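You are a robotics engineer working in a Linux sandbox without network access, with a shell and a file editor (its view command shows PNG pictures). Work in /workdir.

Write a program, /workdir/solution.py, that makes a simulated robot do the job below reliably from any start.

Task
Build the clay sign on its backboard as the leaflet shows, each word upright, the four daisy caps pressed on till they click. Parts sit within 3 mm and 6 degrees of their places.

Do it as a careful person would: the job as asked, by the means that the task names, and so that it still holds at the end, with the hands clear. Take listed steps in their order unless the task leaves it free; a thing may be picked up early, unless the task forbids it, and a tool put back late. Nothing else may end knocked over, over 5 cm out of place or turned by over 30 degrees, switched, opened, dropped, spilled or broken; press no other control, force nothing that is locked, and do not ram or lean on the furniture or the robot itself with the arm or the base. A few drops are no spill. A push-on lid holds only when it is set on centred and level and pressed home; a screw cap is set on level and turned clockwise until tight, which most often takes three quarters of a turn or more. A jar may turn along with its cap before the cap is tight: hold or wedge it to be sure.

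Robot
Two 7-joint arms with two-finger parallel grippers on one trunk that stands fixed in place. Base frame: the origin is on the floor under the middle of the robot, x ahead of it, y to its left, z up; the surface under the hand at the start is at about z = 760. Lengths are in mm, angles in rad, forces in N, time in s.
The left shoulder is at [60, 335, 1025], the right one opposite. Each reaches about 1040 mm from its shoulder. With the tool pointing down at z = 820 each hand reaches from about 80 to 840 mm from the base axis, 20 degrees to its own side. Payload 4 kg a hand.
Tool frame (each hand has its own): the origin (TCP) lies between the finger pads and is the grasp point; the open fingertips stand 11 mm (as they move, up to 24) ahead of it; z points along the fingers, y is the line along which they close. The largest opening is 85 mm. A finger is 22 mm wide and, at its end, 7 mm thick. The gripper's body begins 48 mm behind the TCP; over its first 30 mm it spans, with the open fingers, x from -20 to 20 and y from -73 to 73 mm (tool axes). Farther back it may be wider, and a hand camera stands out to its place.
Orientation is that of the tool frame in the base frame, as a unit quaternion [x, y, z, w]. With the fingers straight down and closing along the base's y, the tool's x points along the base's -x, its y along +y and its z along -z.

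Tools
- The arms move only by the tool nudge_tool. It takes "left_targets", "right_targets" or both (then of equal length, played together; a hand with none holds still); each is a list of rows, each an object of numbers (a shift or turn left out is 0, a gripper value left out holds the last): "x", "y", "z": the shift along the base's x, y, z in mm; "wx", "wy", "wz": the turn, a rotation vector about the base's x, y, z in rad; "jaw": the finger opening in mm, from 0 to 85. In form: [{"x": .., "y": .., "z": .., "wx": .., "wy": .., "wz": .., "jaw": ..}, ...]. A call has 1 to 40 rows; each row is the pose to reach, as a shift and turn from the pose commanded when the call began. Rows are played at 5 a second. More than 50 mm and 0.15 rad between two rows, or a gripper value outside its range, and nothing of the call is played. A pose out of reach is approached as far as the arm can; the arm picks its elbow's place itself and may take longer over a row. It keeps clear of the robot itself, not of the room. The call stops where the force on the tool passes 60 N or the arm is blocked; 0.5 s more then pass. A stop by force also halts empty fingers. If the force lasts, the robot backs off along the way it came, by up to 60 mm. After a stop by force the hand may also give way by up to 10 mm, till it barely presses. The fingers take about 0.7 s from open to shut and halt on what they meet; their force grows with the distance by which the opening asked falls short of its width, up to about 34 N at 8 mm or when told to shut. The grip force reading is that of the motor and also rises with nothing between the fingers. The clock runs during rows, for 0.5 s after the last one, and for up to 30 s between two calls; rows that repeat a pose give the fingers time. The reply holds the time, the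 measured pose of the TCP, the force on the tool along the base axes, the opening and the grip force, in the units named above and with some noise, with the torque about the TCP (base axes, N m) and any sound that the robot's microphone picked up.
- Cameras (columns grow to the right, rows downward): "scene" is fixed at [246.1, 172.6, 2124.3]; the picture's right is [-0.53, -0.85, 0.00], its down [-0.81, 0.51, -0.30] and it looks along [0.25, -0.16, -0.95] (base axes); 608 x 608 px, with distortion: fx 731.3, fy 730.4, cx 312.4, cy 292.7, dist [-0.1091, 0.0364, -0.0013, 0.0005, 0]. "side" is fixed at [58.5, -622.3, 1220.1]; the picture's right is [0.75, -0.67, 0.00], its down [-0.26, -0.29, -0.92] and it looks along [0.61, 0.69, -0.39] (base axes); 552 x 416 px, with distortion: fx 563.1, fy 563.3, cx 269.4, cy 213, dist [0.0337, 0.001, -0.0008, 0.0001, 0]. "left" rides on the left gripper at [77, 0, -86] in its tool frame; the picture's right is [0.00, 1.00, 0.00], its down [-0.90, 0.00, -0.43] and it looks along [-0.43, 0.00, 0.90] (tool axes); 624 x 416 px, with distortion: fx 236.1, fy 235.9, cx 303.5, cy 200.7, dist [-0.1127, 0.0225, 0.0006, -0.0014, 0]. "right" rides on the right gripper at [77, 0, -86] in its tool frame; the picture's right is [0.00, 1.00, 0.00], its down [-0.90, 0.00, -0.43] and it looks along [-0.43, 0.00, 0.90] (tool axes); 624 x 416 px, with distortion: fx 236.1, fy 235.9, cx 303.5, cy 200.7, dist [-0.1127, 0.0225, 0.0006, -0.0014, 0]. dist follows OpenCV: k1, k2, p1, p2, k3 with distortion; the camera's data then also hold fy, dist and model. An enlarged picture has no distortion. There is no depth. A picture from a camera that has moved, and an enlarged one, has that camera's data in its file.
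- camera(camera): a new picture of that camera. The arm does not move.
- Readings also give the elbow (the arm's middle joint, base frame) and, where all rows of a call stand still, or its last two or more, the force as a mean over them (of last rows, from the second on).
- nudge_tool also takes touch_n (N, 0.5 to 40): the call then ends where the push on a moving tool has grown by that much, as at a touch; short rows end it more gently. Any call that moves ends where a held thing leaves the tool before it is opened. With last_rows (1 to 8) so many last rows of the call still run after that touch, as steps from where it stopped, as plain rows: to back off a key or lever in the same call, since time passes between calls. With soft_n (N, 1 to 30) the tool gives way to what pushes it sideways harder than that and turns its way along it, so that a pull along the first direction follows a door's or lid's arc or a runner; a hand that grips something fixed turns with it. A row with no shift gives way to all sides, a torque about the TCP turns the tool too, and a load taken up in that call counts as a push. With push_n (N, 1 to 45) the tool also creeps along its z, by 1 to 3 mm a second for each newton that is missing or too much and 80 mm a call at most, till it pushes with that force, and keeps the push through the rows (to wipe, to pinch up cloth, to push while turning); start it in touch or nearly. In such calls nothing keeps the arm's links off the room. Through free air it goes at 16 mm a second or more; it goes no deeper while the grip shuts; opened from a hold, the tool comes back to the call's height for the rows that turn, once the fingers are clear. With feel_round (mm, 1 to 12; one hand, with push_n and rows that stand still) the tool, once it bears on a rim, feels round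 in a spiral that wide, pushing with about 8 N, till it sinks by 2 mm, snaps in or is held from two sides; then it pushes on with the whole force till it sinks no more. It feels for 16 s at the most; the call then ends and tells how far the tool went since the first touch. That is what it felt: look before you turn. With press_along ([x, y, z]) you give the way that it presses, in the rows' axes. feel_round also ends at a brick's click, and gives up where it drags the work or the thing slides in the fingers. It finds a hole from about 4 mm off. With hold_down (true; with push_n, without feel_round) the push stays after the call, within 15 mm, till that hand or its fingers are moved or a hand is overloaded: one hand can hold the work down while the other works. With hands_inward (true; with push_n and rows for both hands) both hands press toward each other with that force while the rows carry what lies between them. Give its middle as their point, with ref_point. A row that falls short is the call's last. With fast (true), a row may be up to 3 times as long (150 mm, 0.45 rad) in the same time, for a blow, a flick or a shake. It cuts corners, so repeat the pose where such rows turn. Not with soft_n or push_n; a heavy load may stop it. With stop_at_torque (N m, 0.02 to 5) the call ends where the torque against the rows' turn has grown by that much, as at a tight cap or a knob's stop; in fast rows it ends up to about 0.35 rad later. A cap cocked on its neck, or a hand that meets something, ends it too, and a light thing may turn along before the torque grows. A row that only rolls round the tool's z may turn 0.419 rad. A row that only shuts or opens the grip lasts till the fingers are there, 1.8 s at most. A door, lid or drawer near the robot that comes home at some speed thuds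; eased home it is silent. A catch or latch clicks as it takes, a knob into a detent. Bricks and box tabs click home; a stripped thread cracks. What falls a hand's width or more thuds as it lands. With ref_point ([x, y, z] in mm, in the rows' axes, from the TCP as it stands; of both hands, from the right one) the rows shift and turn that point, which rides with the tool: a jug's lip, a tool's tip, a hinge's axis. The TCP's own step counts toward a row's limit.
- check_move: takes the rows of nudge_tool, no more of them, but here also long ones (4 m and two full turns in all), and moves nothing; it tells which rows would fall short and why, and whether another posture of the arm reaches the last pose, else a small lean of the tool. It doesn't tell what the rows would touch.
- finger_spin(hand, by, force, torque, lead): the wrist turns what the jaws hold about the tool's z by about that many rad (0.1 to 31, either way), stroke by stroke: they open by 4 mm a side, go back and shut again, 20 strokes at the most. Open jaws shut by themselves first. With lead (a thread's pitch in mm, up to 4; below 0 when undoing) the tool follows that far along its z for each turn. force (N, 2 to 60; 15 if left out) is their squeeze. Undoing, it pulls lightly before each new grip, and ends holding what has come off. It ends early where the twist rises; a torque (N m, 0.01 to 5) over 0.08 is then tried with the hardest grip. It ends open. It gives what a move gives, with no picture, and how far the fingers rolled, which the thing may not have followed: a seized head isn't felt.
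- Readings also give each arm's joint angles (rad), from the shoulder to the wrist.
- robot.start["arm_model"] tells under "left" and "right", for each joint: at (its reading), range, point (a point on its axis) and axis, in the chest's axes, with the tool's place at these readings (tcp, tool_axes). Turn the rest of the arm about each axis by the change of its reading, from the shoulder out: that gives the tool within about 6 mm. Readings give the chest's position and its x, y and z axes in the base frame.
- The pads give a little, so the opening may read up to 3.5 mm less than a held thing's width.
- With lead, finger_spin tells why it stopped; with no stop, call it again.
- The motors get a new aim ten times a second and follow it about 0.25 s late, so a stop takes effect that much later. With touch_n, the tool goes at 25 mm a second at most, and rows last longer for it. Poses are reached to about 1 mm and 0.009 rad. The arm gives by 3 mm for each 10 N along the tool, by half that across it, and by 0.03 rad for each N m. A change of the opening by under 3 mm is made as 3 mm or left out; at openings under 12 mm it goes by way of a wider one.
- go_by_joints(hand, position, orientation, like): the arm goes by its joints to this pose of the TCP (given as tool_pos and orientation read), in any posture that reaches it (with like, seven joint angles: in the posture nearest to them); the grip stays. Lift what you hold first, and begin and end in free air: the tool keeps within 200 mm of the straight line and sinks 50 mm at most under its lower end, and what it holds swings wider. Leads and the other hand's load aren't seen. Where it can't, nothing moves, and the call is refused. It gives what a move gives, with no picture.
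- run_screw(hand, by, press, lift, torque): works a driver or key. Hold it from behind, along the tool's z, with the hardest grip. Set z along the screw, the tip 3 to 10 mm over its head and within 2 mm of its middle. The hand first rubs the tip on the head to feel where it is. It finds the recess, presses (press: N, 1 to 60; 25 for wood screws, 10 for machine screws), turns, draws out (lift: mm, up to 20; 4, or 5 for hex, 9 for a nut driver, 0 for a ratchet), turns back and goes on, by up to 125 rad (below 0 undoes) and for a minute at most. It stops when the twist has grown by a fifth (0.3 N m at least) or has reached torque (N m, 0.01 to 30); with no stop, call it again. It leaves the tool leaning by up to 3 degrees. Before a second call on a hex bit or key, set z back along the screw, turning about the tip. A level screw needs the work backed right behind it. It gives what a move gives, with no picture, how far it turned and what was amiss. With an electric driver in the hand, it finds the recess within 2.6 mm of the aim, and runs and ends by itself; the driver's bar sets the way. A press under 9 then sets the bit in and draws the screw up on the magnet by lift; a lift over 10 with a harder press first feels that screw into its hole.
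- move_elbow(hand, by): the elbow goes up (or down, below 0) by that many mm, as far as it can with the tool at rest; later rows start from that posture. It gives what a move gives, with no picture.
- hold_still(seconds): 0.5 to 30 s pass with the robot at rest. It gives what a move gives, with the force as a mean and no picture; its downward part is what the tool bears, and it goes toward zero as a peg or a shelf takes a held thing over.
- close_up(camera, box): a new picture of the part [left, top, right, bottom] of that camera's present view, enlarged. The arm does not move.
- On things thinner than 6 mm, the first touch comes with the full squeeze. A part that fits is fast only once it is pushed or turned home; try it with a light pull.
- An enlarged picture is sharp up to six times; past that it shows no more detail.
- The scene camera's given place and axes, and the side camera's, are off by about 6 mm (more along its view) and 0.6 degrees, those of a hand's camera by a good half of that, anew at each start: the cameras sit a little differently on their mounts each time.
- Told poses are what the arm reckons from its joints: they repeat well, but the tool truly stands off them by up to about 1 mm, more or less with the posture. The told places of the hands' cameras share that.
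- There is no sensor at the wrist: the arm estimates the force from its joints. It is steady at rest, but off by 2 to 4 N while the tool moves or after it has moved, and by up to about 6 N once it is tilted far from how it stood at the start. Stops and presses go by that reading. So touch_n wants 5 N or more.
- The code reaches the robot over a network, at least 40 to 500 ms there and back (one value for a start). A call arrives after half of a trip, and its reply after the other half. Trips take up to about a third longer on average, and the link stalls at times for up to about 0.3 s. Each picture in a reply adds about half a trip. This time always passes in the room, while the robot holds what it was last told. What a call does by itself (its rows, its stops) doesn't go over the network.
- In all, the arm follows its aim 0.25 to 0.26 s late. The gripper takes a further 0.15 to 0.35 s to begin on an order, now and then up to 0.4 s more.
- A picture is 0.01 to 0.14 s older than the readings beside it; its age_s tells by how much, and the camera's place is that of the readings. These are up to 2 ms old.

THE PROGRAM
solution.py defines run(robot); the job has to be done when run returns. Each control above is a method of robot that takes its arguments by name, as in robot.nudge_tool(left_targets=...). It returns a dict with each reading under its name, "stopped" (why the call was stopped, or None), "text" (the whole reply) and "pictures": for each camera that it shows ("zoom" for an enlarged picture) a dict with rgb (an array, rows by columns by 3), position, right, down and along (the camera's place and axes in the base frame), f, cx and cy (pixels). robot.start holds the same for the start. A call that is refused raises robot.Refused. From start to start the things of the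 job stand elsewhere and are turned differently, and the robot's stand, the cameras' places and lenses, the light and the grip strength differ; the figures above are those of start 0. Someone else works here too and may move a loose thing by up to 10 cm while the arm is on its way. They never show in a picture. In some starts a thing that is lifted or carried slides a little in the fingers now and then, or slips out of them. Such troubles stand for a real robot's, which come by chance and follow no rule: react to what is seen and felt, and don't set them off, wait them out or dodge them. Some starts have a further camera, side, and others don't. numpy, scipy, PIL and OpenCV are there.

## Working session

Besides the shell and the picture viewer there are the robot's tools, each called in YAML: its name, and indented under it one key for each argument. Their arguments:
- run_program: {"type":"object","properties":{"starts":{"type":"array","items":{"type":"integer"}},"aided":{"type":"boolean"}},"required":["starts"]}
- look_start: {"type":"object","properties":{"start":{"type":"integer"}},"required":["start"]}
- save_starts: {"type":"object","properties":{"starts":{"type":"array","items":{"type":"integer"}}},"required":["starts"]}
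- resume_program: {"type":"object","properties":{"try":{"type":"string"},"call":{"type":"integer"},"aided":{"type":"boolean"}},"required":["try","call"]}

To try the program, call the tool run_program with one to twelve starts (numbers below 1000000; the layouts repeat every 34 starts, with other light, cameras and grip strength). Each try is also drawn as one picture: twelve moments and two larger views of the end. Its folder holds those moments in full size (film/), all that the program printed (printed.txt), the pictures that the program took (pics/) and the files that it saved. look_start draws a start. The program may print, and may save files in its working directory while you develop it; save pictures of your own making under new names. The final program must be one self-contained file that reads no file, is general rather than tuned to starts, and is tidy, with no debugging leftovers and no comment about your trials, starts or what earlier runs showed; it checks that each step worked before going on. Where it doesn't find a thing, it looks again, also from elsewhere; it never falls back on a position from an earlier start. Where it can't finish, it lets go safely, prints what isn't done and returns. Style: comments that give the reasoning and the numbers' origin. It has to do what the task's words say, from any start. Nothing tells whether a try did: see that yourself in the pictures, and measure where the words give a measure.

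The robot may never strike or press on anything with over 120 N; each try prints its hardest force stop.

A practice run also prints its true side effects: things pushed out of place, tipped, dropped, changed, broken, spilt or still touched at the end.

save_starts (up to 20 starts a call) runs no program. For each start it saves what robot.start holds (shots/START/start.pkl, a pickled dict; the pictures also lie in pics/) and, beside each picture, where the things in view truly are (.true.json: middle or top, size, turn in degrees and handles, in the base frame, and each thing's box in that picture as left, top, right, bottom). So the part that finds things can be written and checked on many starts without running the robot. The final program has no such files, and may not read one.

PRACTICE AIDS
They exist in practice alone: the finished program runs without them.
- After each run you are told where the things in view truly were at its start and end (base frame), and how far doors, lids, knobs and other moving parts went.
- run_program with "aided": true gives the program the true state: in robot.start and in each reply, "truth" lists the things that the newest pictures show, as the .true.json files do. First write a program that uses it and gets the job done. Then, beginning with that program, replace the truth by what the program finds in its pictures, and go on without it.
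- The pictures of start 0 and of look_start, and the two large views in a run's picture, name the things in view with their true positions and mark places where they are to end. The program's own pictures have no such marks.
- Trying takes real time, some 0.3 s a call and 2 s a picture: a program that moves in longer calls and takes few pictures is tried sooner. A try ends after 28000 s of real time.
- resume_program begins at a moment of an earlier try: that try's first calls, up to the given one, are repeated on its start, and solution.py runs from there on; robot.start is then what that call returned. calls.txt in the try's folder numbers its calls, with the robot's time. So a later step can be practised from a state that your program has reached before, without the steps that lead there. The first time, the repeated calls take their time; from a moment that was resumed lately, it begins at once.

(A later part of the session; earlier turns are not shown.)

```bash
cd /workdir && cat dev/p0_head.py dev/p1_geom.py dev/p2_models.py dev/p3_grip.py
```

```text
"""Builds the clay sign: frame strips onto their pins, word tiles into the frame, caps on top.

Every part is found with the hand cameras by fitting its edges in several pictures.  A part
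that lies on its side or upside down, or out of reach of the hand that can reach its place,
is first turned or moved on the work board.  Each part is measured again in the fingers just
above its place, set down by touch, and looked at before the next one is fetched.

Lengths are in mm and angles in rad.  Poses are 4 x 4 matrices in the base frame unless a
name says otherwise.
"""
import functools
import itertools

import cv2
import numpy as np
from scipy.spatial.transform import Rotation


# ---------------------------------------------------------------------------------------------
# Poses and solids
# ---------------------------------------------------------------------------------------------

X, Y, Z = np.eye(3)
DEG = np.pi / 180


def unit(v):
    return v / np.maximum(np.linalg.norm(v, axis=-1, keepdims=True), 1e-9)


def turn(rotation_vector):
    return cv2.Rodrigues(np.asarray(rotation_vector, float))[0]


def turn_of(rotation):
    return Rotation.from_matrix(rotation).as_rotvec()


def angle_between(a, b):
    return np.arccos(np.clip(unit(a) @ unit(b), -1, 1))


def turn_onto(a, b):
    """The smallest rotation that takes direction a to direction b."""
    axis = np.cross(a, b)
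    if np.linalg.norm(axis) < 1e-9:
        axis = np.cross(a, X if abs(a[0]) < 0.9 else Y)
    return turn(unit(axis) * angle_between(a, b))


def pose(position=(0, 0, 0), rotation=np.eye(3)):
    matrix = np.eye(4)
    matrix[:3, :3], matrix[:3, 3] = rotation, position
    return matrix


def inverse(matrix):
    return pose(-matrix[:3, :3].T @ matrix[:3, 3], matrix[:3, :3].T)


def apply(matrix, points):
    return np.asarray(points, float) @ matrix[:3, :3].T + matrix[:3, 3]


def shifted(matrix, shift):
    return pose(matrix[:3, 3] + shift, matrix[:3, :3])


def twisted(matrix, twist):
    """The pose shifted by twist[:3] and turned about its own origin by twist[3:]."""
    return pose(matrix[:3, 3] + twist[:3], turn(twist[3:]) @ matrix[:3, :3])


def twist_between(a, b):
    return np.r_[b[:3, 3] - a[:3, 3], turn_of(b[:3, :3] @ a[:3, :3].T)]


def wrap(angle):
    return (angle + np.pi) % (2 * np.pi) - np.pi


class Solid:
    """A box, or a cylinder about its z, for clearance and line-of-sight tests."""

    def __init__(self, place, half, is_round=False):
        self.place, self.half, self.is_round = place, np.asarray(half, float), is_round

    @classmethod
    def between(cls, corner, opposite):
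        corner, opposite = np.asarray(corner, float), np.asarray(opposite, float)
        return cls(pose((corner + opposite) / 2), np.abs(opposite - corner) / 2)

    def moved(self, by):
        return Solid(by @ self.place, self.half, self.is_round)

    def local(self, points):
        return (points - self.place[:3, 3]) @ self.place[:3, :3]

    def distance(self, points):
        """Signed distance of points from the surface, below zero inside."""
        local = self.local(points)
        out = np.abs(local) - self.half
        if self.is_round:
            radial = np.hypot(local[..., 0], local[..., 1]) - self.half[0]
            out = np.stack([radial, out[..., 2]], -1)
        return np.linalg.norm(np.maximum(out, 0), axis=-1) + np.minimum(out.max(-1), 0)

    def hides(self, eye, points, margin=0.0):
        """Which of the points the solid, taken as a box, hides from the eye."""
        start = self.local(eye)
        ray = self.local(points) - start
        ray = np.where(np.abs(ray) < 1e-9, 1e-9, ray)
        low, high = (-self.half - margin - start) / ray, (self.half + margin - start) / ray
        enter, leave = np.minimum(low, high).max(-1), np.maximum(low, high).min(-1)
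        return (enter < leave) & (leave > 0) & (enter < 1)

    def surface(self, step):
        """Points on the surface, about step apart."""
        ticks = [np.linspace(-h, h, max(2, int(np.ceil(2 * h / step)) + 1)) for h in self.half]
        grid = np.stack(np.meshgrid(*ticks, indexing='ij'), -1).reshape(-1, 3)
        grid = grid[(np.abs(grid) > self.half - 1e-6).any(1)]
        if self.is_round:
            radius = np.maximum(np.hypot(grid[:, 0], grid[:, 1]), 1e-9)
            grid[:, :2] *= (np.abs(grid[:, :2]).max(1) / radius)[:, None]
        return apply(self.place, grid)


# ---------------------------------------------------------------------------------------------
# The things of the job.  Their sizes were measured in close-up pictures.
# ---------------------------------------------------------------------------------------------

# A picture is turned into four channels that hardly depend on exposure: log brightness, red
# over green, green over blue, and blue over red.  A cue weighs them so that the result rises
# on crossing an edge outward; a fifth entry of 1 accepts a step either way.
OFF_RED = (0, -3, 0, 0, 0)
OFF_DARK = (0.7, 0, 0, 0, 0)
OFF_WHITE = (-1, 0, 0, 0, 0)
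OFF_YELLOW = (0, 0, -2, 0, 0)
ONTO_MAT = (0.3, 0, 0, 4, 0)
OFF_MAT = (0, 0, 0, -3, 0)
CREASE = (1.3, 0, 0, 0, 1)
ANY_STEP = (1, 2, 2, 2, 1)


def edges(points, tangents, outward, cue):
    """Edge samples as rows of point, tangent, outward direction and cue."""
    rows = np.empty((len(points), 14))
    rows[:, :3], rows[:, 3:6], rows[:, 6:9], rows[:, 9:] = points, tangents, outward, cue
    return rows


def spaced(length, step):
    """Offsets from the middle of a length, about step apart and clear of its ends."""
    count = max(1, int(round(length / step)))
    return ((np.arange(count) + 0.5) / count - 0.5) * length


def spokes(count):
    angles = np.arange(count) * 2 * np.pi / count
    return np.c_[np.cos(angles), np.sin(angles), np.zeros(count)]


def dot(a, b):
    return (a * b).sum(-1)


def cross(a, b):
    """np.cross for the inner loops, where its overhead would dominate."""
    return a[..., [1, 2, 0]] * b[..., [2, 0, 1]] - a[..., [2, 0, 1]] * b[..., [1, 2, 0]]


class BoxEdges:
    """The twelve rounded edges of a box, as an eye sees them."""

    def __init__(self, half, rounding, step, centre=(0, 0, 0)):
        self.rounding = rounding
        inner, axes, rows = np.asarray(half) - rounding, np.eye(3), []
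        for k, sign_a, sign_b in itertools.product(range(3), (-1, 1), (-1, 1)):
            a, b = (k + 1) % 3, (k + 2) % 3
            for offset in spaced(2 * inner[k], min(step, inner[k] / 2)):
                point = (axes[k] * offset + axes[a] * sign_a * inner[a]
                         + axes[b] * sign_b * inner[b])
                rows.append([point + centre, axes[k], axes[a] * sign_a, axes[b] * sign_b])
        self.points, self.tangents, self.face_a, self.face_b = np.moveaxis(np.array(rows), 1, 0)

    def seen(self, eye, outline_cue, crease_cue=None):
        sight = unit(eye - self.points)
        facing_a, facing_b = dot(sight, self.face_a), dot(sight, self.face_b)
        corner = unit(self.face_a + self.face_b)
        across = unit(cross(sight, self.tangents))
        across *= np.sign(dot(across, corner))[:, None]
        rows = [edges(self.points + self.rounding * across, self.tangents, across,
                      outline_cue)[facing_a * facing_b < 0]]
        if crease_cue:
            # A face seen at a grazing angle is too narrow to tell its two edges apart.
            rows.append(edges(self.points + self.rounding * corner, self.tangents, across,
                              crease_cue)[np.minimum(facing_a, facing_b) > 0.2])
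        return np.vstack(rows)


def circle(centre, radius, cue, count):
    """Samples of a circle that lies square to z."""
    out = spokes(count)
    return edges(np.asarray(centre) + radius * out, cross(Z, out), out, cue)


def cylinder_outline(eye, foot, radius, length, cue, count, step):
    """The outline of a cylinder that stands along z: two flanks, and half of either rim."""
    rows = []
    flank = unit(cross(Z, eye - foot))
    if abs(unit(eye - foot)[2]) < 0.97:
        line = foot + np.outer(spaced(length, step) + length / 2, Z)
        rows += [edges(line + radius * side, Z, side, cue) for side in (flank, -flank)]
    for end, normal in ((foot, -Z), (foot + length * Z, Z)):
        rim = circle(end, radius, cue, count)
        sight = eye - rim[:, :3]
        rows.append(rim[dot(sight, normal) * dot(sight, rim[:, 6:9]) < 0])
    return np.vstack(rows)


class Strip:
    """A frame strip: x along it, z along its two through-holes.  Either face may be up."""
    WIDTH, THICKNESS, HOLE_RADIUS = 14.0, 9.0, 3.25

    def __init__(self, name, length, hole_offset, step):
        self.name, self.hole_offset = name, hole_offset
        self.half = np.array([length, self.WIDTH, self.THICKNESS]) / 2
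        self.solid = Solid(pose(), self.half)
        self.box = BoxEdges(self.half, 0.4, step)
        self.holes = {face: np.vstack([circle((end * hole_offset, 0, face * self.half[2]),
                                              self.HOLE_RADIUS, OFF_DARK, 12)
                                       for end in (-1, 1)]) for face in (-1, 1)}

    def seen(self, eye):
        rows = [self.box.seen(eye, OFF_RED, CREASE)]
        for face, holes in self.holes.items():
            rows.append(holes[unit(eye - holes[:, :3])[:, 2] * face > 0.3])
        return np.vstack(rows)


class Tile:
    """A word tile: x to the word's right, y to its top, strokes raised on the z face."""
    # The strokes of one tree character, in units of half its width and height.
    TREE = np.array([[(0, 0.98), (0, -0.98)], [(-0.92, 0.39), (0.92, 0.455)],
                     [(-0.07, 0.3), (-0.41, -0.26)], [(-0.41, -0.26), (-0.92, -0.67)],
                     [(0.07, 0.3), (0.41, -0.26)], [(0.41, -0.26), (0.92, -0.67)]])
    SIDE, THICKNESS, RELIEF = 55.0, 14.0, 2.0

    def __init__(self, name, stroke_radius, trees):
        """trees: middle and half sizes (x, y, width, height) of each tree in the word."""
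        self.name, self.stroke_radius = name, stroke_radius
        self.half = np.array([self.SIDE, self.SIDE, self.THICKNESS]) / 2
        self.solid = Solid(pose(Z * self.RELIEF / 2), self.half + Z * self.RELIEF / 2)
        self.box = BoxEdges(self.half, 1.0, 5)
        self.strokes = np.vstack([self.TREE * tree[2:] + tree[:2] for tree in trees])
        rows = []
        for index, (start, end) in enumerate(self.strokes):
            along = np.r_[unit(end - start), 0]
            others = np.delete(self.strokes, index, 0)
            for offset, side in itertools.product(spaced(np.linalg.norm(end - start), 4), (-1, 1)):
                point = np.r_[(start + end) / 2, self.half[2]] + along * offset
                out = side * cross(Z, along)
                # Where strokes meet there is no edge.
                if self.stroke_distance(point[:2] + out[:2] * stroke_radius,
                                        others) > stroke_radius + 0.8:
                    rows.append([point, along, out])
        self.points, self.tangents, self.outward = np.moveaxis(np.array(rows), 1, 0)

    @staticmethod
    def stroke_distance(points, strokes):
        start, run = strokes[:, 0], strokes[:, 1] - strokes[:, 0]
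        offset = points[..., None, :] - start
        share = np.clip(dot(offset, run) / dot(run, run), 0, 1)
        return np.linalg.norm(offset - share[..., None] * run, axis=-1).min(-1)

    def seen(self, eye):
        sight = unit(eye - self.points)
        across = unit(cross(sight, self.tangents))
        across *= np.sign(dot(across, self.outward))[:, None]
        # A stroke is a half-sunk rod: its near edge is the line where it meets the tile.
        across = np.where(across[:, 2:] < 0, self.outward, across)
        strokes = edges(self.points + self.stroke_radius * across, self.tangents, across, OFF_DARK)
        return np.vstack([self.box.seen(eye, ANY_STEP, CREASE), strokes[sight[:, 2] > 0.4]])


class Cap:
    """A daisy cap: z along its bore, toward the daisy; the origin is its body's middle."""
    name = 'daisy cap'
    RADIUS, BODY, RELIEF = 9.0, 10.0, 3.0
    EYE_RADIUS, EYE_HEIGHT, BORE_RADIUS = 2.8, 6.2, 3.0

    def __init__(self):
        self.half = np.array([self.RADIUS, self.RADIUS, self.BODY / 2])
        self.solid = Solid(pose(Z * self.RELIEF / 2), self.half + Z * self.RELIEF / 2, True)

    def seen(self, eye):
        facing, top = unit(eye)[2], self.half[2]
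        rows = [cylinder_outline(eye, -top * Z, self.RADIUS, self.BODY, OFF_WHITE, 32, 1.5)]
        if facing > 0.45:
            rows.append(circle(self.EYE_HEIGHT * Z, self.EYE_RADIUS, OFF_YELLOW, 16))
        if facing < -0.3:
            rows.append(circle(-top * Z, self.BORE_RADIUS, OFF_DARK, 12))
        if abs(facing) > 0.25:
            rim = circle(np.sign(facing) * top * Z, self.RADIUS - 0.4, CREASE, 32)
            rows.append(rim[dot(unit(eye - rim[:, :3]), rim[:, 6:9]) > 0.2])
        return np.vstack(rows)


class Backboard:
    """The sign's frame: origin in the middle of its face, y toward the hangers, z up."""
    half = np.array([127.0, 55.6, 6.0])
    HANGER_X, HANGER_SIDE = 89.0, 18.0
    PITCH, ROW, SHORT_ROW = 71.5, 36.0, 17.0
    PIN_RADIUS, PIN_CHAMFER, TALL_PIN, SHORT_PIN = 2.0, 0.8, 17.0, 8.4

    def __init__(self):
        self.box = BoxEdges(self.half, 1.0, 8, -self.half[2] * Z)
        self.columns = self.PITCH * np.array([-1.5, -0.5, 0.5, 1.5])
        self.pins = [(x, y * self.ROW, self.TALL_PIN) for x in self.columns[[0, 3]]
                     for y in (-1, 1)]
        self.pins += [(x, y * self.SHORT_ROW, self.SHORT_PIN) for x in self.columns
                      for y in (-1, 1)]
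        self.solids = [Solid(pose(-self.half[2] * Z), self.half)]
        self.solids += [Solid(pose((x, y, height / 2)), (self.PIN_RADIUS,) * 2 + (height / 2,),
                              True) for x, y, height in self.pins]
        self.solids += [Solid(pose((x, self.half[1] + self.HANGER_SIDE / 2, -10.5)),
                              (self.HANGER_SIDE / 2,) * 2 + (1.5,))
                        for x in (-self.HANGER_X, self.HANGER_X)]

    def seen(self, eye):
        outline = self.box.seen(eye, ONTO_MAT)
        at_hanger = (outline[:, 1] > 0) & (np.abs(np.abs(outline[:, 0]) - self.HANGER_X) < 12)
        return np.vstack([outline[~at_hanger]] + [
            cylinder_outline(eye, np.array([x, y, 0]), self.PIN_RADIUS,
                             height - self.PIN_CHAMFER, OFF_YELLOW, 12, 3)
            for x, y, height in self.pins])


class Mat:
    """The work board: origin in the middle of its face, x along its length."""
    half = np.array([300.0, 150.0, 4.5])
    RIM = 3.0  # the bare wood that shows round the blue-grey cover

    def __init__(self):
        self.solid = Solid(pose(-self.half[2] * Z), self.half)
        rows = []
        for k, sign in itertools.product((0, 1), (-1, 1)):
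            along, out = np.eye(3)[k], sign * np.eye(3)[1 - k]
            line = np.outer(spaced(2 * self.half[k] - 20, 10), along)
            rows.append(edges(line + out * (self.half[1 - k] - self.RIM), along, out, OFF_MAT))
        self.cover = np.vstack(rows)

    def seen(self, eye):
        return self.cover


class Leaflet:
    """The standing leaflet: origin in the middle of its foot, y away from the reader."""
    WIDTH, HEIGHT, LEAN = 420.0, 297.0, 27 * DEG

    def __init__(self):
        lean = turn(-X * self.LEAN)
        self.face = lean @ -Y
        self.solid = Solid(pose(lean @ (0, 20, self.HEIGHT / 2), lean),
                           (self.WIDTH / 2, 20, self.HEIGHT / 2))
        up = lean @ Z
        rows = [edges(np.outer(spaced(self.WIDTH, 10), X), X, -up, OFF_WHITE)]
        rows += [edges(np.outer(spaced(120, 10) + 60, up) + side * self.WIDTH / 2, up, side,
                       OFF_WHITE) for side in (-X, X)]
        self.border = np.vstack(rows)

    def seen(self, eye):
        return self.border


MAT, BACKBOARD, LEAFLET, CAP = Mat(), Backboard(), Leaflet(), Cap()
LONG_STRIP = Strip('long frame strip', 229.0, 1.5 * Backboard.PITCH, 7)
SHORT_STRIP = Strip('short frame strip', 56.0, Backboard.SHORT_ROW, 3.5)
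# In the leaflet's order, which is also left to right: one tree, two trees, three trees.
TILES = [Tile('one-tree tile', 1.9, [(0, 0, 22, 22)]),
         Tile('two-tree tile', 1.6, [(-11.5, 0, 10.9, 22), (11.5, 0, 10.9, 22)]),
         Tile('three-tree tile', 1.2, [(0, 11.5, 15.3, 10.8), (-11.5, -11.5, 10.9, 10.8),
                                       (11.5, -11.5, 10.9, 10.8)])]


# ---------------------------------------------------------------------------------------------
# The gripper's shape, in the tool frame
# ---------------------------------------------------------------------------------------------

PAD_HALF_WIDTH, PAD_THICKNESS, WIDEST = 11.0, 7.5, 85.0
FINGERS_DOWN = np.diag([-1.0, 1.0, -1.0])


def fingertip(gap):
    """How far the fingertips stand ahead of the TCP: they swing on a 57 mm link.

    The constants come from touching a flat top at openings from 0 to 85 mm.
    """
    return np.sqrt(57.15 ** 2 - ((gap - 12) / 2) ** 2) - 32.8


def finger_solids(gap, opened=None):
    """Pad, pad's back and knuckle of both fingers; with opened, all they sweep in opening."""
    tip, inner, outer = fingertip(gap), gap / 2, max(gap, opened or 0) / 2 + PAD_THICKNESS
    return [Solid.between((-width, side * inner, tip - back), (width, side * reach, tip - front))
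            for width, reach, front, back in ((PAD_HALF_WIDTH, outer, 0, 38),
                                              (8, outer + 6, 11, 38), (14, outer + 20, 36, 62))
            for side in (-1, 1)]


LINKS = Solid.between((-20, -73, -78), (20, 73, -44))
PALM = Solid.between((-38, -65, -145), (38, 65, -78))
HAND_CAMERA = Solid.between((38, -26, -128), (103, 26, -68))
WRIST = Solid(pose((0, 0, -250)), (60, 60, 105), True)

HAND_POINTS = np.vstack([solid.surface(18) for solid in (LINKS, PALM, HAND_CAMERA)]
                        + [WRIST.surface(40)])


@functools.lru_cache(maxsize=None)
def gripper_points(gap, opened=None):
    """Points on the gripper's outside, close enough near the tips that no pin slips between."""
    solids = finger_solids(gap, opened)
    pads = np.vstack([solid.surface(2.8) for solid in solids[:2]])
    return np.vstack([pads[pads[:, 2] > fingertip(gap) - 14], HAND_POINTS]
                     + [solid.surface(8) for solid in solids])


def clearance(points, solids, enough=15.0):
    """The least distance from the points to the solids, counted up to enough."""
    least = enough
    low, high = points.min(0), points.max(0)
    for solid in solids:
        extent = np.abs(solid.place[:3, :3]) @ solid.half + least
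        centre = solid.place[:3, 3]
        if (centre - extent < high).all() and (centre + extent > low).all():
            near = points[points[:, 2] < centre[2] + extent[2]]
            if len(near):
                least = min(least, solid.distance(near).min())
    return least
```

```bash
cd /workdir && cat dev/p4_vision.py dev/p5_scene.py
```

```text
# ---------------------------------------------------------------------------------------------
# Pictures, and fitting a thing's edges to them
# ---------------------------------------------------------------------------------------------

class View:
    """A picture with its camera's place.  tool and gap tell where the own fingers are in it."""

    def __init__(self, picture, tool, gap, correction=np.eye(4)):
        self.told = pose(picture['position'], Rotation.from_matrix(
            np.c_[picture['right'], picture['down'], picture['along']]).as_matrix())
        self.camera = self.told @ correction
        self.focal = np.array([picture['f'], picture.get('fy', picture['f'])])
        self.centre = np.array([picture['cx'], picture['cy']])
        self.distortion = picture.get('dist')
        self.rgb = np.asarray(picture['rgb'], np.float32)
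        self.size = np.array(self.rgb.shape[1::-1])
        self.tool = tool
        self.cover = None  # the channels of the work board's cover in this picture
        self.gripper = [solid.moved(tool) for solid in finger_solids(gap) + [LINKS]]
        red, green, blue = np.moveaxis(cv2.GaussianBlur(self.rgb, (0, 0), 0.6), 2, 0)
        # The added constants keep the grain of dark areas from looking like colour.
        self.channels = np.dstack([np.log((red + green + blue) / 3 + 15),
                                   (red - green) / (red + green + 25),
                                   (green - blue) / (green + blue + 25),
                                   (blue - red) / (blue + red + 25)])

    @property
    def eye(self):
        return self.camera[:3, 3]

    def project(self, points):
        local = (points - self.eye) @ self.camera[:3, :3]
        flat = local[..., :2] / np.maximum(local[..., 2:], 1e-3)
        if self.distortion is not None:
            square = dot(flat, flat)[..., None]
            flat = flat * (1 + self.distortion[0] * square + self.distortion[1] * square ** 2)
        return flat * self.focal + self.centre

    def ray(self, pixel):
        """The line of sight through a pixel of an undistorted picture."""
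        return unit(self.camera[:3, :3] @ np.r_[(pixel - self.centre) / self.focal, 1])

    def shows(self, points, hidden_by=(), margin=0.7):
        pixels = self.project(points)
        shown = ((pixels > 2) & (pixels < self.size - 3)).all(-1)
        for solid in itertools.chain(self.gripper, hidden_by):
            shown &= ~solid.hides(self.eye, points, margin)
        return shown

    def sample(self, image, points):
        """The image's values where a 2-D array of points appears."""
        pixels = np.clip(self.project(points), -1e4, 1e4).astype(np.float32)
        return cv2.remap(image, pixels, None, cv2.INTER_LINEAR, borderMode=cv2.BORDER_REPLICATE)


FULL_CONTRAST = 0.12  # a step in a cue that counts as a sure edge; grain stays under a third


def match_edges(model, place, view, reach, hidden_by):
    """Looks across each visible edge sample, up to reach, for the step that its cue describes.

    Returns the samples, the directions searched, the offsets found, how sure each is (0 to 1),
    and the size of a pixel at each sample.
    """
    rows = model.seen((view.eye - place[:3, 3]) @ place[:3, :3])
    points = apply(place, rows[:, :3])
    shown = view.shows(points, hidden_by)
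    rows, points = rows[shown], points[shown]
    if not len(rows):
        return points, points, np.zeros(0), np.zeros(0), np.zeros(0)
    sight = points - view.eye
    across = unit(cross(sight, rows[:, 3:6] @ place[:3, :3].T))
    across *= np.sign(dot(across, rows[:, 6:9] @ place[:3, :3].T))[:, None]
    pixel = (sight @ view.camera[:3, 2]) / view.focal[0]
    step = max(reach / 10, 0.8 * float(np.median(pixel)))
    count = int(np.ceil(reach / step)) + 2
    offsets = np.arange(-count, count + 1) * step
    profile = view.sample(view.channels, points[:, None] + across[:, None] * offsets[:, None])
    change = (profile[:, 2:] - profile[:, :-2]) * rows[:, None, 9:13]
    rise = np.where(rows[:, 13:], np.sqrt(dot(change, change)), change.sum(-1))
    middle = rise[:, 1:-1]
    peaks = np.where((middle >= rise[:, :-2]) & (middle >= rise[:, 2:]), np.maximum(middle, 0), 0)
    # A near step wins over a far one unless that is much stronger.
    best = (np.sqrt(peaks) * np.exp(-0.5 * (offsets[2:-2] / reach) ** 2)).argmax(1)
    index = np.arange(len(rows))
    before, peak, after = (rise[index, best + k] for k in range(3))
    fraction = np.clip((before - after) / (2 * np.minimum(before - 2 * peak + after, -1e-6)),
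                       -0.5, 0.5)
    sure = np.clip(peaks[index, best] / FULL_CONTRAST, 0, 1)
    return points, across, offsets[2:-2][best] + fraction * step, sure, pixel


def edge_equations(match, reach, centre):
    """Weighted equations for a twist about centre that lays the samples on the steps found."""
    points, across, offsets, sure, pixel = match
    # Neighbouring samples share their errors, so each counts as no better than 0.25 mm.
    weight = sure / np.hypot(0.25, pixel) / np.sqrt(1 + (offsets / (0.4 * reach)) ** 2)
    return np.c_[across, cross(points - centre, across)] * weight[:, None], offsets * weight


# Spreads (mm, rad) within which a fit may move a pose, in the base frame's axes.
FREE = np.array([20, 20, 20, 0.7, 0.7, 0.7])
ON_ITS_LEVEL = np.array([20, 20, 0.01, 1e-4, 1e-4, 0.7])
COARSE, FINE = (4, 3, 2, 1.5, 1, 0.7), (1.5, 1, 0.7, 0.6)


def fit(model, place, views, reaches=COARSE, spread=FREE, hidden_by=(), expected=None):
    """Refines a pose by its edges.  Returns it with the share of edges that the views confirm."""
    expected = place if expected is None else expected
    agreement = np.zeros(1)
    for reach in reaches:
        matches = [match_edges(model, place, view, reach, hidden_by) for view in views]
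        match = [np.concatenate(column) for column in zip(*matches)]
        if len(match[0]) < 12:
            return place, 0.0
        left, right = edge_equations(match, reach, place[:3, 3])
        twist = np.linalg.solve(left.T @ left + np.diag(spread ** -2.0),
                                left.T @ right + twist_between(place, expected) / spread ** 2)
        place = twisted(place, twist)
        points, across, offsets, sure, pixel = match
        agreement = sure * np.exp(-0.5 * (offsets / np.hypot(0.4, pixel)) ** 2)
    return place, float(agreement.mean())


def calibrate(views, board, hidden_by=()):
    """Finds how the camera truly sits on the hand, from views of the backboard.

    The board's height, known by touch, and its level fix what turns about the vertical leave
    open.  Each view gets a small correction of its own for the arm's error in that posture.
    Returns the camera's correction and the board's pose.
    """
    spread = np.r_[[20, 20, 0.1, 5e-4, 5e-4, 0.5], [4] * 3, [0.01] * 3,
                   np.tile([0.3] * 3 + [7e-4] * 3, len(views))]
    state = np.zeros(len(spread))
    for reach in (7, 6, 5, 4, 3, 2, 1.5, 1, 0.7, 0.7):
        place, correction = twisted(board, state[:6]), twisted(pose(), state[6:12])
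        normal, target = np.diag(spread ** -2.0), -state / spread ** 2
        for index, view in enumerate(views):
            own = slice(12 + 6 * index, 18 + 6 * index)
            view.camera = twisted(view.told @ correction, state[own])
            match = match_edges(BACKBOARD, place, view, reach, hidden_by)
            on_board, right = edge_equations(match, reach, place[:3, 3])
            on_camera = -edge_equations(match, reach, view.eye)[0]
            left = np.zeros((len(right), len(state)))
            left[:, :6], left[:, own] = on_board, on_camera
            left[:, 6:12] = on_camera @ np.kron(np.eye(2), view.told[:3, :3])
            normal += left.T @ left
            target += left.T @ right
        state += np.linalg.solve(normal, target)
    return twisted(pose(), state[6:12]), twisted(board, state[:6])


# ---------------------------------------------------------------------------------------------
# Finding the work board, the backboard and the leaflet
# ---------------------------------------------------------------------------------------------

TABLE_Z = 760.0  # given by the task; touches correct it

# Colour casts differ between cameras, but a surface's channels less those of the work board's
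# cover hardly do.  The colours below are such differences.
WOOD_COLOUR = np.array([0.09, 0.02, -0.11])


def level_grid(low, high, z, step):
    """Points of a level rectangle; rows run along the base's y, columns along its x."""
    x, y = np.meshgrid(np.arange(low[0], high[0], step), np.arange(low[1], high[1], step))
    return np.dstack([x, y, np.full_like(x, z)])


def from_above(view, grid):
    """The view's channels at the points of a grid, and which of the points it shows."""
    return view.sample(view.channels, grid), view.shows(grid, [PALM.moved(view.tool)], margin=6)


def ramp(values, low, high):
    return np.clip((values - low) / (high - low), 0, 1)


def cover_colour(view, grid, percentile):
    """The channels of the work board's cover: the grid's bluest area, past the percentile."""
    channels, shown = from_above(view, grid)
    if shown.sum() < 30:
        return None
    blueness = cv2.blur(channels[..., 3], (5, 5))
    bluest = shown & (blueness >= np.percentile(blueness[shown], percentile))
    return np.median(channels[bluest], axis=0)


def like_cover(relative):
    return ramp(np.linalg.norm(relative[..., 1:], axis=-1), 0.09, 0.04)


def like_wood(relative):
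    return (ramp(np.linalg.norm(relative[..., 1:] - WOOD_COLOUR, axis=-1), 0.09, 0.05)
            * ramp(relative[..., 0], 0.3, 0.15))


def like_paper(relative):
    return ramp(relative[..., 0], 0.1, 0.3) * ramp(relative[..., 2], 0.09, 0.05)


def best_rectangle(views, likeness, grid, half, yaws, allowed=True, open_top=False):
    """The pose of the rectangle that has the looked-for colour inside and lacks it just outside."""
    liking, shown = np.zeros((2,) + grid.shape[:2], np.float32)
    for view in views:
        channels, seen = from_above(view, grid)
        liking += seen * likeness(channels - view.cover)
        shown += seen
    liking, shown = liking / np.maximum(shown, 1), np.minimum(shown, 1)
    step, band = grid[0, 1, 0] - grid[0, 0, 0], 20
    count = int((np.hypot(*half) + band) / step) + 1
    x, y = np.meshgrid(*[np.arange(-count, count + 1) * step] * 2)

    def mean_under(mask):
        kernel = (mask / mask.sum()).astype(np.float32)
        total, share = (cv2.filter2D(image, -1, kernel, borderType=cv2.BORDER_CONSTANT)
                        for image in (liking, shown))
        # What is hidden counts neither for nor against.
        return (total + 0.15 * (1 - share)) / (share + 0.3 * (1 - share))

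    best_score, best = -np.inf, None
    for yaw in yaws:
        u, v = x * np.cos(yaw) + y * np.sin(yaw), y * np.cos(yaw) - x * np.sin(yaw)
        out = np.maximum(np.abs(u) - half[0], np.abs(v) - half[1])
        outside = (out > 0) & (out < band) & ((v < half[1]) | (not open_top))
        score = (mean_under(out < 0) - mean_under(outside)) * allowed
        spot = np.unravel_index(score.argmax(), score.shape)
        if score[spot] > best_score:
            best_score, best = score[spot], pose(grid[spot], turn(Z * yaw))
    return best if best_score > 0.25 else None


WIDE = (14, 10, 7, 5, 4)  # search ranges that allow for cameras not yet calibrated


def find_boards(views):
    """Rough poses of the work board and the backboard from wide views, or None."""
    half_turn = np.arange(0, 180, 3) * DEG
    grid = level_grid((200, -600), (1050, 600), TABLE_Z + 2 * MAT.half[2], 4.0)
    for view in views:
        view.cover = cover_colour(view, grid, 92)
    mat = best_rectangle(views, like_cover, grid, MAT.half[:2], half_turn)
    if mat is None:
        return None
    mat, _ = fit(MAT, mat, views, WIDE, ON_ITS_LEVEL)
    if mat[0, 1] < 0:  # its y is to point away from the robot
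        mat = mat @ pose(rotation=turn(Z * np.pi))
    on_mat = (np.abs(apply(inverse(mat), grid)[..., :2]) < MAT.half[:2]).all(-1)
    board = best_rectangle(views, like_wood, grid + Z * 2 * BACKBOARD.half[2], BACKBOARD.half[:2],
                           half_turn, on_mat)
    if board is None:
        return None
    return mat, with_hangers_up(views, fit(BACKBOARD, board, views, WIDE, ON_ITS_LEVEL)[0])


def find_leaflet(views, mat):
    """The leaflet's pose, from the white band along its foot beyond the work board, or None."""
    middle, band = apply(mat, (0, MAT.half[1] + 60, -2 * MAT.half[2])), 20
    grid = level_grid(middle - 450, middle + 450, middle[2], 4.0)
    along, beyond = np.moveaxis(apply(inverse(mat), grid)[..., :2] - (0, MAT.half[1]), -1, 0)
    leaflet = best_rectangle(views, like_paper, grid, (LEAFLET.WIDTH / 2, band),
                             np.arctan2(mat[1, 0], mat[0, 0]) + np.arange(-16, 17, 2) * DEG,
                             (beyond > band) & (beyond < 130) & (np.abs(along) < 250), True)
    if leaflet is None:
        return None
    leaflet, score = fit(LEAFLET, leaflet @ pose(-Y * band), views, WIDE + COARSE, ON_ITS_LEVEL)
    return leaflet if score > 0.3 else None


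def with_hangers_up(views, board):
    """The backboard's pose, turned so that its y points to the brass hangers: the sign's top."""
    y = BACKBOARD.half[1] + BACKBOARD.HANGER_SIDE / 2
    evidence = 0.0
    for view, end, side in itertools.product(views, (-1, 1), (-1, 1)):
        spot = apply(board, 6 * spokes(8) + (end * BACKBOARD.HANGER_X, side * y, -9))
        beside = apply(board, 3 * spokes(8) + (end * (BACKBOARD.HANGER_X - 25), side * y, -9))
        if view.shows(np.vstack([spot, beside])).all():
            blueness = view.sample(view.channels, np.array([beside, spot]))[..., 3].mean(1)
            evidence += side * np.clip(blueness[0] - blueness[1], 0, 0.15)
    return board if evidence >= 0 else board @ pose(rotation=turn(Z * np.pi))
```

```bash
cd /workdir && cat dev/p7_arm.py dev/p8_bench.py dev/lib.py dev/x_collect.py dev/mont.py
```

```text
# ---------------------------------------------------------------------------------------------
# The arms
# ---------------------------------------------------------------------------------------------

class Unfinished(Exception):
    """The job cannot be carried on; the text says why."""


class Setback(Exception):
    """A step failed in a way that a fresh look and another try may mend."""


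ROW_SHIFT, ROW_TURN, MOST_ROWS = 45.0, 0.14, 40  # just under nudge_tool's limits


class Arm:
    """One arm with its gripper and camera.  Both arms share the robot's latest readings."""

    def __init__(self, robot, name, readings):
        self.robot, self.name, self.readings = robot, name, readings
        self.side = 1 if name == 'left' else -1
        model = robot.start['arm_model'][name]
        shoulder, elbow, wrist = np.array(model['point'])[[1, 3, 5]]
        self.shoulder = (np.array(readings['chest position'])
                         + shoulder @ np.array(readings['chest axes']))
        self.upper_arm = np.linalg.norm(elbow - shoulder)
        self.forearm = np.linalg.norm(wrist - elbow)
        self.hand_length = np.linalg.norm(model['tcp'] - wrist)
        # The last centimetres of stretch leave the elbow too straight to steer well.
        self.reach = self.upper_arm + self.forearm - 14
        self.aim = self.tool  # rows count from the commanded pose, so that is tracked here
        self.first_view = View(robot.start['pictures'][name], self.tool, self.gap)
        self.mount = inverse(self.tool) @ self.first_view.told
        self.correction = np.eye(4)

    @property
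    def tool(self):
        rotation = Rotation.from_quat(self.readings[self.name + '_orientation']).as_matrix()
        return pose(self.readings[self.name + '_tool_pos'], rotation)

    @property
    def gap(self):
        return self.readings[self.name + '_finger_gap']

    @property
    def force(self):
        return np.array(self.readings[self.name + '_contact_force'])

    # -- what the joints allow

    def posture(self, tool):
        """Stretch of the arm, bend of the wrist and its roll, with the elbow straight up.

        The roll counts from where the camera faces the elbow, which is the last joint's stop.
        """
        span = tool[:3, 3] - self.hand_length * tool[:3, 2] - self.shoulder
        stretch = np.linalg.norm(span)
        along = span / stretch
        foot = (self.upper_arm ** 2 - self.forearm ** 2 + stretch ** 2) / (2 * stretch)
        rise = np.sqrt(max(self.upper_arm ** 2 - foot ** 2, 0))
        forearm = unit((stretch - foot) * along - rise * unit(Z - along * along[2]))
        x, y, z = forearm @ tool[:3, :3]
        # The elbow leans outward, which carries the stop some 30 degrees past zero.
        roll = (self.side * np.arctan2(-y, -x) + 30 * DEG) % (2 * np.pi) - 30 * DEG
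        return stretch, np.arccos(np.clip(z, -1, 1)), roll

    def strain(self, tool):
        """0 for an easy pose, about 1 near a joint's limit, infinite past it."""
        stretch, bend, roll = self.posture(tool)
        if not (290 < stretch < self.reach and 0.35 < bend < 1.92 and -5 * DEG < roll < 300 * DEG):
            return np.inf
        return (max(0, (stretch - self.reach) / 50 + 1) ** 2 + max(0, (bend - 1.7) / 0.22) ** 2
                + max(0, 1 - roll / (30 * DEG)) ** 2 + max(0, roll / (60 * DEG) - 4) ** 2)

    def heading(self, tool):
        """The tool's turn about the vertical, counted so that it never passes the wrist's stop,
        and its lean as a level rotation vector."""
        lean = turn_onto(-Z, tool[:3, 2])
        upright = lean.T @ tool[:3, :3] @ FINGERS_DOWN
        span = tool[:3, 3] - self.hand_length * tool[:3, 2] - self.shoulder
        near = np.arctan2(span[1], span[0]) + self.side * self.posture(tool)[2]
        return near + wrap(np.arctan2(upright[1, 0], upright[0, 0]) - near), turn_of(lean)

    # -- moving

    def note(self, reply):
        self.readings.update((key, value) for key, value in reply.items() if key != 'pictures')
        return reply

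    def play(self, poses, jaw=None, **options):
        """Plays poses as rows.  Returns the last reply; a stop ends the list."""
        while poses:
            rows = []
            for goal in poses[:MOST_ROWS]:
                twist = twist_between(self.aim, goal)
                # A rotation vector turns over at half a turn, so a call stays short of that.
                if rows and np.linalg.norm(twist[3:]) > 2.8:
                    break
                rows.append(dict(zip(('x', 'y', 'z', 'wx', 'wy', 'wz'), map(float, twist))))
                if jaw is not None:
                    rows[-1]['jaw'] = float(np.clip(jaw, 0, WIDEST))
            reply = self.note(self.robot.nudge_tool(**{self.name + '_targets': rows}, **options))
            self.aim, poses = poses[len(rows) - 1], poses[len(rows):]
            # After a stop, a push or a row out of reach, the commanded pose is where the tool is.
            miss = twist_between(self.aim, self.tool)
            if reply['stopped'] or 'push_n' in options or np.linalg.norm(miss[:3]) > 3:
                self.aim = shifted(self.aim, miss[:3])
            if np.linalg.norm(miss[3:]) > 0.02:
                self.aim = self.tool
            if reply['stopped']:
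                break
        return reply

    def move(self, *waypoints, step=ROW_SHIFT, rest=0, **options):
        """Goes straight through the waypoints in rows of at most step, then rests some rows."""
        poses, here = [], self.aim
        for goal in waypoints:
            twist = twist_between(here, goal)
            count = max(1, int(np.ceil(max(np.linalg.norm(twist[:3]) / step,
                                           np.linalg.norm(twist[3:]) / ROW_TURN))))
            poses += [twisted(here, twist * k / count) for k in range(1, count + 1)]
            here = goal
        return self.play(poses + [here] * rest, **options)

    def grip(self, jaw):
        """Sets the opening and waits for the fingers, which start late and take up to 0.7 s."""
        return self.play([self.aim] * 4, jaw=jaw)

    def wait(self, seconds=0.5):
        return self.note(self.robot.hold_still(seconds=seconds))

    # -- looking

    def look_round(self):
        picture = self.robot.camera(camera=self.name)['pictures'][self.name]
        return View(picture, self.tool, self.gap, self.correction)

    def look(self, points):
        """An enlarged picture that takes in the points, as far as the camera's view does."""
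        whole = self.first_view
        camera = self.tool @ self.mount @ self.correction
        local = apply(inverse(camera), points)
        # Far outside the picture the lens model folds back, so such points are drawn in first.
        local[:, :2] = np.clip(local[:, :2] / np.maximum(local[:, 2:], 1), -1.4, 1.4)
        local[:, 2] = 1
        pixels = whole.project(apply(whole.camera, local))
        low, high = np.maximum(pixels.min(0), 0), np.minimum(pixels.max(0), whole.size)
        half = np.maximum((high - low) / 2, whole.size / 12)  # sharp up to six times
        middle = np.clip((low + high) / 2, half, whole.size - half)
        box = [int(round(v)) for v in (*(middle - half), *(middle + half))]
        picture = self.robot.close_up(camera=self.name, box=box)['pictures']['zoom']
        return View(picture, self.tool, self.gap, self.correction)


def tool_pose(position, yaw, lean=(0, 0, 0)):
    """The tool pointing down, turned by yaw from camera-toward-the-robot, then leant."""
    return pose(position, turn(lean) @ turn(Z * yaw) @ FINGERS_DOWN)


# ---------------------------------------------------------------------------------------------
# The bench: what stands where, and how the hands get about and look at it
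# ---------------------------------------------------------------------------------------------

class Bench:
    """The robot at its table, with what it knows of the things there."""

    def __init__(self, robot):
        readings = {key: value for key, value in robot.start.items() if key != 'pictures'}
        self.arms = [Arm(robot, name, readings) for name in ('left', 'right')]
        self.mat = self.board = self.leaflet = None
        self.working = None

    def other(self, arm):
        return self.arms[arm is self.arms[0]]

    @property
    def table_z(self):
        return self.mat[2, 3] - 2 * MAT.half[2]

    @property
    def cruise_z(self):
        """Whatever travels stays above this: a cap standing loose on a tall pin, and a margin."""
        return self.board[2, 3] + BACKBOARD.TALL_PIN + CAP.BODY + CAP.RELIEF + 5

    # -- getting about

    def from_leaflet(self, points):
        """How far the points stay in front of the leaflet."""
        return LEAFLET.solid.moved(self.leaflet).distance(points).min()

    def travel(self, arm, goal, load=None, jaw=None, rest=1):
        """Goes to a pose in free air, bending the way round table, leaflet and the arm's reach.

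        load: points of a held part in the tool frame.
        """
        self.take_over(arm)
        points = gripper_points(round(max(arm.gap, jaw or 0)))
        if load is not None:
            points = np.vstack([points, load])
        start, (yaw_from, lean_from), (yaw_to, lean_to) = arm.aim, arm.heading(arm.aim), \
            arm.heading(goal)
        run = goal[:3, 3] - start[:3, 3]
        swing = abs(yaw_to - yaw_from) + np.linalg.norm(lean_to - lean_from)
        count = int(np.ceil(max(np.linalg.norm(run) / 42, swing / 0.13, 1)))
        away = self.leaflet[:3, :3] @ -Y
        room = min([12] + [self.from_leaflet(apply(end, points)) for end in (start, goal)])
        path = []
        for share in np.arange(count + 1) / count:
            tool = tool_pose(start[:3, 3] + run * share, yaw_from + (yaw_to - yaw_from) * share,
                             lean_from + (lean_to - lean_from) * share)
            tool[2, 3] += max(0, self.cruise_z - apply(tool, points)[:, 2].min())
            for _ in range(40 if 0 < share < 1 else 0):
                if (self.from_leaflet(apply(tool, points)) >= room - 0.1
                        and arm.posture(tool)[0] < arm.reach + 2):
                    break
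                tool = shifted(tool, 5 * away)
            if share > 0 or tool[2, 3] > start[2, 3] + 1:
                path.append(tool)
        if path[-1][2, 3] > goal[2, 3] + 0.01:
            path.append(goal)
        reply = arm.move(*path, jaw=jaw, rest=rest)
        if reply['stopped'] or np.linalg.norm(arm.tool[:3, 3] - goal[:3, 3]) > 6:
            raise Setback('the %s hand did not get through: %s' % (arm.name, reply['stopped']))

    def take_over(self, arm):
        """Only one hand works at a time; the other waits out at its own side."""
        if self.working is arm:
            return
        idle = self.working = self.other(arm)
        waiting = np.array([360, 440 * idle.side, self.table_z + 270])
        if np.linalg.norm(idle.aim[:3, 3] - waiting) > 60:
            yaw = np.clip(idle.side * idle.heading(idle.aim)[0], 60 * DEG, 240 * DEG) * idle.side
            self.travel(idle, tool_pose(waiting, yaw), rest=0)
        self.working = arm

    # -- looking

    def viewpoints(self, arm, point, offsets, rolls=None):
        """Tool poses of one orientation that have the point at each offset in the tool frame."""
        outward = unit((point - arm.shoulder) * (1, 1, 0))
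        yaw_now = arm.heading(arm.aim)[0]
        yaws = yaw_now + np.arange(-180, 180, 15) * DEG
        if rolls is not None:
            yaws = np.arctan2(outward[1], outward[0]) + arm.side * np.asarray(rolls)
        options = []
        for lean, yaw in itertools.product(np.arange(0, 45, 8) * DEG, yaws):
            rotation = tool_pose(point, yaw, lean * cross(outward, Z))[:3, :3]
            tools = [pose(point - rotation @ offset, rotation) for offset in offsets]
            cost = max(map(arm.strain, tools))
            if cost < np.inf:
                options.append((cost + 3 * lean + 0.4 * abs(arm.heading(tools[0])[0] - yaw_now),
                                tools))
        points = gripper_points(WIDEST)
        for _, tools in sorted(options, key=lambda option: option[0]):
            if min(self.from_leaflet(apply(tool, points)) for tool in tools) > 15:
                return tools
        return []

    def look(self, arm, points):
        view = arm.look(points)
        corners = apply(self.mat, [-MAT.half * (1, 1, 0), MAT.half * (1, 1, 0)])
        grid = level_grid(corners.min(0) + 8, corners.max(0) - 8, self.mat[2, 3], 3.0)
        view.cover = cover_colour(view, grid, 60)
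        if view.cover is None:
            view.cover = arm.first_view.cover
        return view

    def look_at(self, arm, point, offsets, radius, rolls=None):
        """Pictures of a round patch of the bench, one for each offset of it in the tool frame."""
        views = []
        for tool in self.viewpoints(arm, point, offsets, rolls):
            self.travel(arm, tool, jaw=WIDEST, rest=2)
            views.append(self.look(arm, point + radius * spokes(16)))
        return views

    # -- setting up

    def find_boards(self):
        views = [arm.first_view for arm in self.arms]
        # If the first pictures don't show the boards, the hands rise and draw apart for others.
        for rise, spread in ((0, 0), (60, 80), (40, -140)):
            if rise:
                for arm in self.arms:
                    arm.move(shifted(arm.aim, (0, spread * arm.side, rise)), rest=2)
                views = [arm.look_round() for arm in self.arms]
            boards = find_boards(views)
            if boards:
                self.mat, self.board = boards
                # Until it has been seen, the leaflet is taken to stand right behind the mat.
                self.leaflet = self.mat @ pose((0, MAT.half[1], -2 * MAT.half[2]))
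                return
        raise Unfinished('the backboard was not found')

    def calibrate(self, arm):
        """Touches the backboard for its height, then calibrates the hand's camera on it."""
        pockets = apply(self.board, [(x * BACKBOARD.PITCH, 0, 0) for x in (-1, 1)])
        spot = min(pockets, key=lambda pocket: np.linalg.norm(pocket - arm.shoulder))
        views = self.look_at(arm, spot, [(20, -70, 110), (20, 70, 110)], 130, (40 * DEG,))
        for roll in (130, 220):
            views += self.look_at(arm, spot, [(20, 0, 90)], 130, (roll * DEG,))
        if len(views) < 3:
            raise Unfinished('the backboard is out of the %s hand\'s reach' % arm.name)
        correction, board = calibrate(views, self.board)
        spot = apply(board, apply(inverse(self.board), spot))
        above = self.viewpoints(arm, spot, [(0, 0, fingertip(0) + 12)], (130 * DEG,))[0]
        self.travel(arm, above, jaw=0)
        if not arm.move(shifted(above, -24 * Z), step=1.5, touch_n=6)['stopped']:
            raise Unfinished('the backboard is not at the height where it was seen')
        board[2, 3] = apply(arm.tool, gripper_points(0))[:, 2].min()
        arm.correction, self.board = calibrate(views, board)
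        self.mat[2, 3] = self.board[2, 3] - 2 * BACKBOARD.half[2]
        return views

import glob,os,pickle,json
_d=os.path.dirname(os.path.abspath(__file__))
for _f in sorted(glob.glob(_d+'/p[0-9]*.py')): exec(compile(open(_f).read(),_f,'exec'))
np.set_printoptions(precision=2,suppress=True,linewidth=200)
def draw(view,items,scale=1,crop=None,size=None):
    im=view.rgb[:,:,::-1].astype(np.uint8).copy()
    o=np.zeros(2)
    if crop is not None:
        c=view.project(np.array(crop[0],float)); r=crop[1]*view.focal[0]/((crop[0]-view.eye)@view.camera[:3,2])
        scale=size/(2*r); o=c-r
        im=cv2.warpAffine(im,np.array([[scale,0,-o[0]*scale],[0,scale,-o[1]*scale]]),(size,size),flags=cv2.INTER_CUBIC)
    elif scale!=1: im=cv2.warpAffine(im,np.array([[scale,0,0],[0,scale,0.]]),tuple(int(v*scale) for v in view.size),flags=cv2.INTER_CUBIC)
    for m,T in items:
        rows=m.seen((view.eye-T[:3,3])@T[:3,:3]); P=apply(T,rows[:,:3]); ok=view.shows(P)
        for p in (view.project(P[ok])-o)*scale: cv2.circle(im,(int(p[0]*16),int(p[1]*16)),14,(255,0,255),-1,cv2.LINE_AA,4)
    return im

import pickle
def run(robot):
    np.set_printoptions(precision=2,suppress=True,linewidth=200)
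    shots=[]; tag=['']; truth={}
    def keep(r):
        for t in r.get('truth') or []:
            if isinstance(t,dict): truth[(t['name'],tuple(t['centre']))]=t
    keep(robot.start)
    class Spy:
        def __getattr__(s,n): return getattr(robot,n)
        def close_up(s,**k):
            r=robot.close_up(**k); a=b.arms[k['camera']=='right']; keep(r)
            shots.append(dict(r['pictures']['zoom'],tag=tag[0],hand=a.name,tool=a.tool,gap=a.gap)); return r
    b=Bench(Spy())
    b.find_boards()
    for arm in b.arms:
        tag[0]='calib'; b.calibrate(arm)
        print(arm.name,'corr',arm.correction[:3,3],turn_of(arm.correction[:3,:3])/DEG,'board',b.board[:3,3],turn_of(b.board[:3,:3])/DEG,robot_time(b))
        tag[0]='survey'
        for y in (-110,90):
            b.look_at(arm,apply(b.mat,(-165*arm.side,y,0)),[(10,0,215)],260,(0.0,10*DEG,20*DEG))
        done=0
        for t in sorted(truth.values(),key=lambda t:-t['tilt']):
            p=np.array(t['centre'])
            if t['name'][:4] not in('shor','dais','word','long') or (t['name'][:4] in('word','long'))!=(arm.side>0): continue
            if arm.side>0 and done>=2 or done>=4: break
            done+=1; tag[0]=(t['name'],tuple(t['centre']))
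            v=b.look_at(arm,p,[(60,75,85),(60,-75,85),(-5,0,60)],55)
            if not v: print('no view',t)
    print('done',robot_time(b))
    pickle.dump(dict(shots=shots,truth=list(truth.values()),corr={a.name:a.correction for a in b.arms},board=b.board,mat=b.mat),open('shots.pkl','wb'))
def robot_time(b): return b.arms[0].readings['clock']
import sys,cv2,numpy as np
def mont(files,out,cols,w=520,rot=False,label=True):
    ims=[]
    for f in files:
        i=cv2.imread(f) if isinstance(f,str) else f
        if rot: i=np.ascontiguousarray(i[::-1,::-1])
        h=int(w*2/3); s=min(w/i.shape[1],h/i.shape[0]); i=cv2.resize(i,None,fx=s,fy=s,interpolation=cv2.INTER_AREA if s<1 else cv2.INTER_CUBIC)
        c=np.zeros((h,w,3),np.uint8); c[:i.shape[0],:i.shape[1]]=i[:h,:w]
        if label and isinstance(f,str): cv2.putText(c,f.split('/')[-1][:-4],(3,14),0,.5,(0,255,255),1)
        ims.append(c)
    while len(ims)%cols: ims.append(np.zeros_like(ims[0]))
    cv2.imwrite(out,np.vstack([np.hstack(ims[i:i+cols]) for i in range(0,len(ims),cols)]))
if __name__=='__main__':
    mont(sys.argv[4:],sys.argv[1],int(sys.argv[2]),abs(int(sys.argv[3])),rot=int(sys.argv[3])<0)
```

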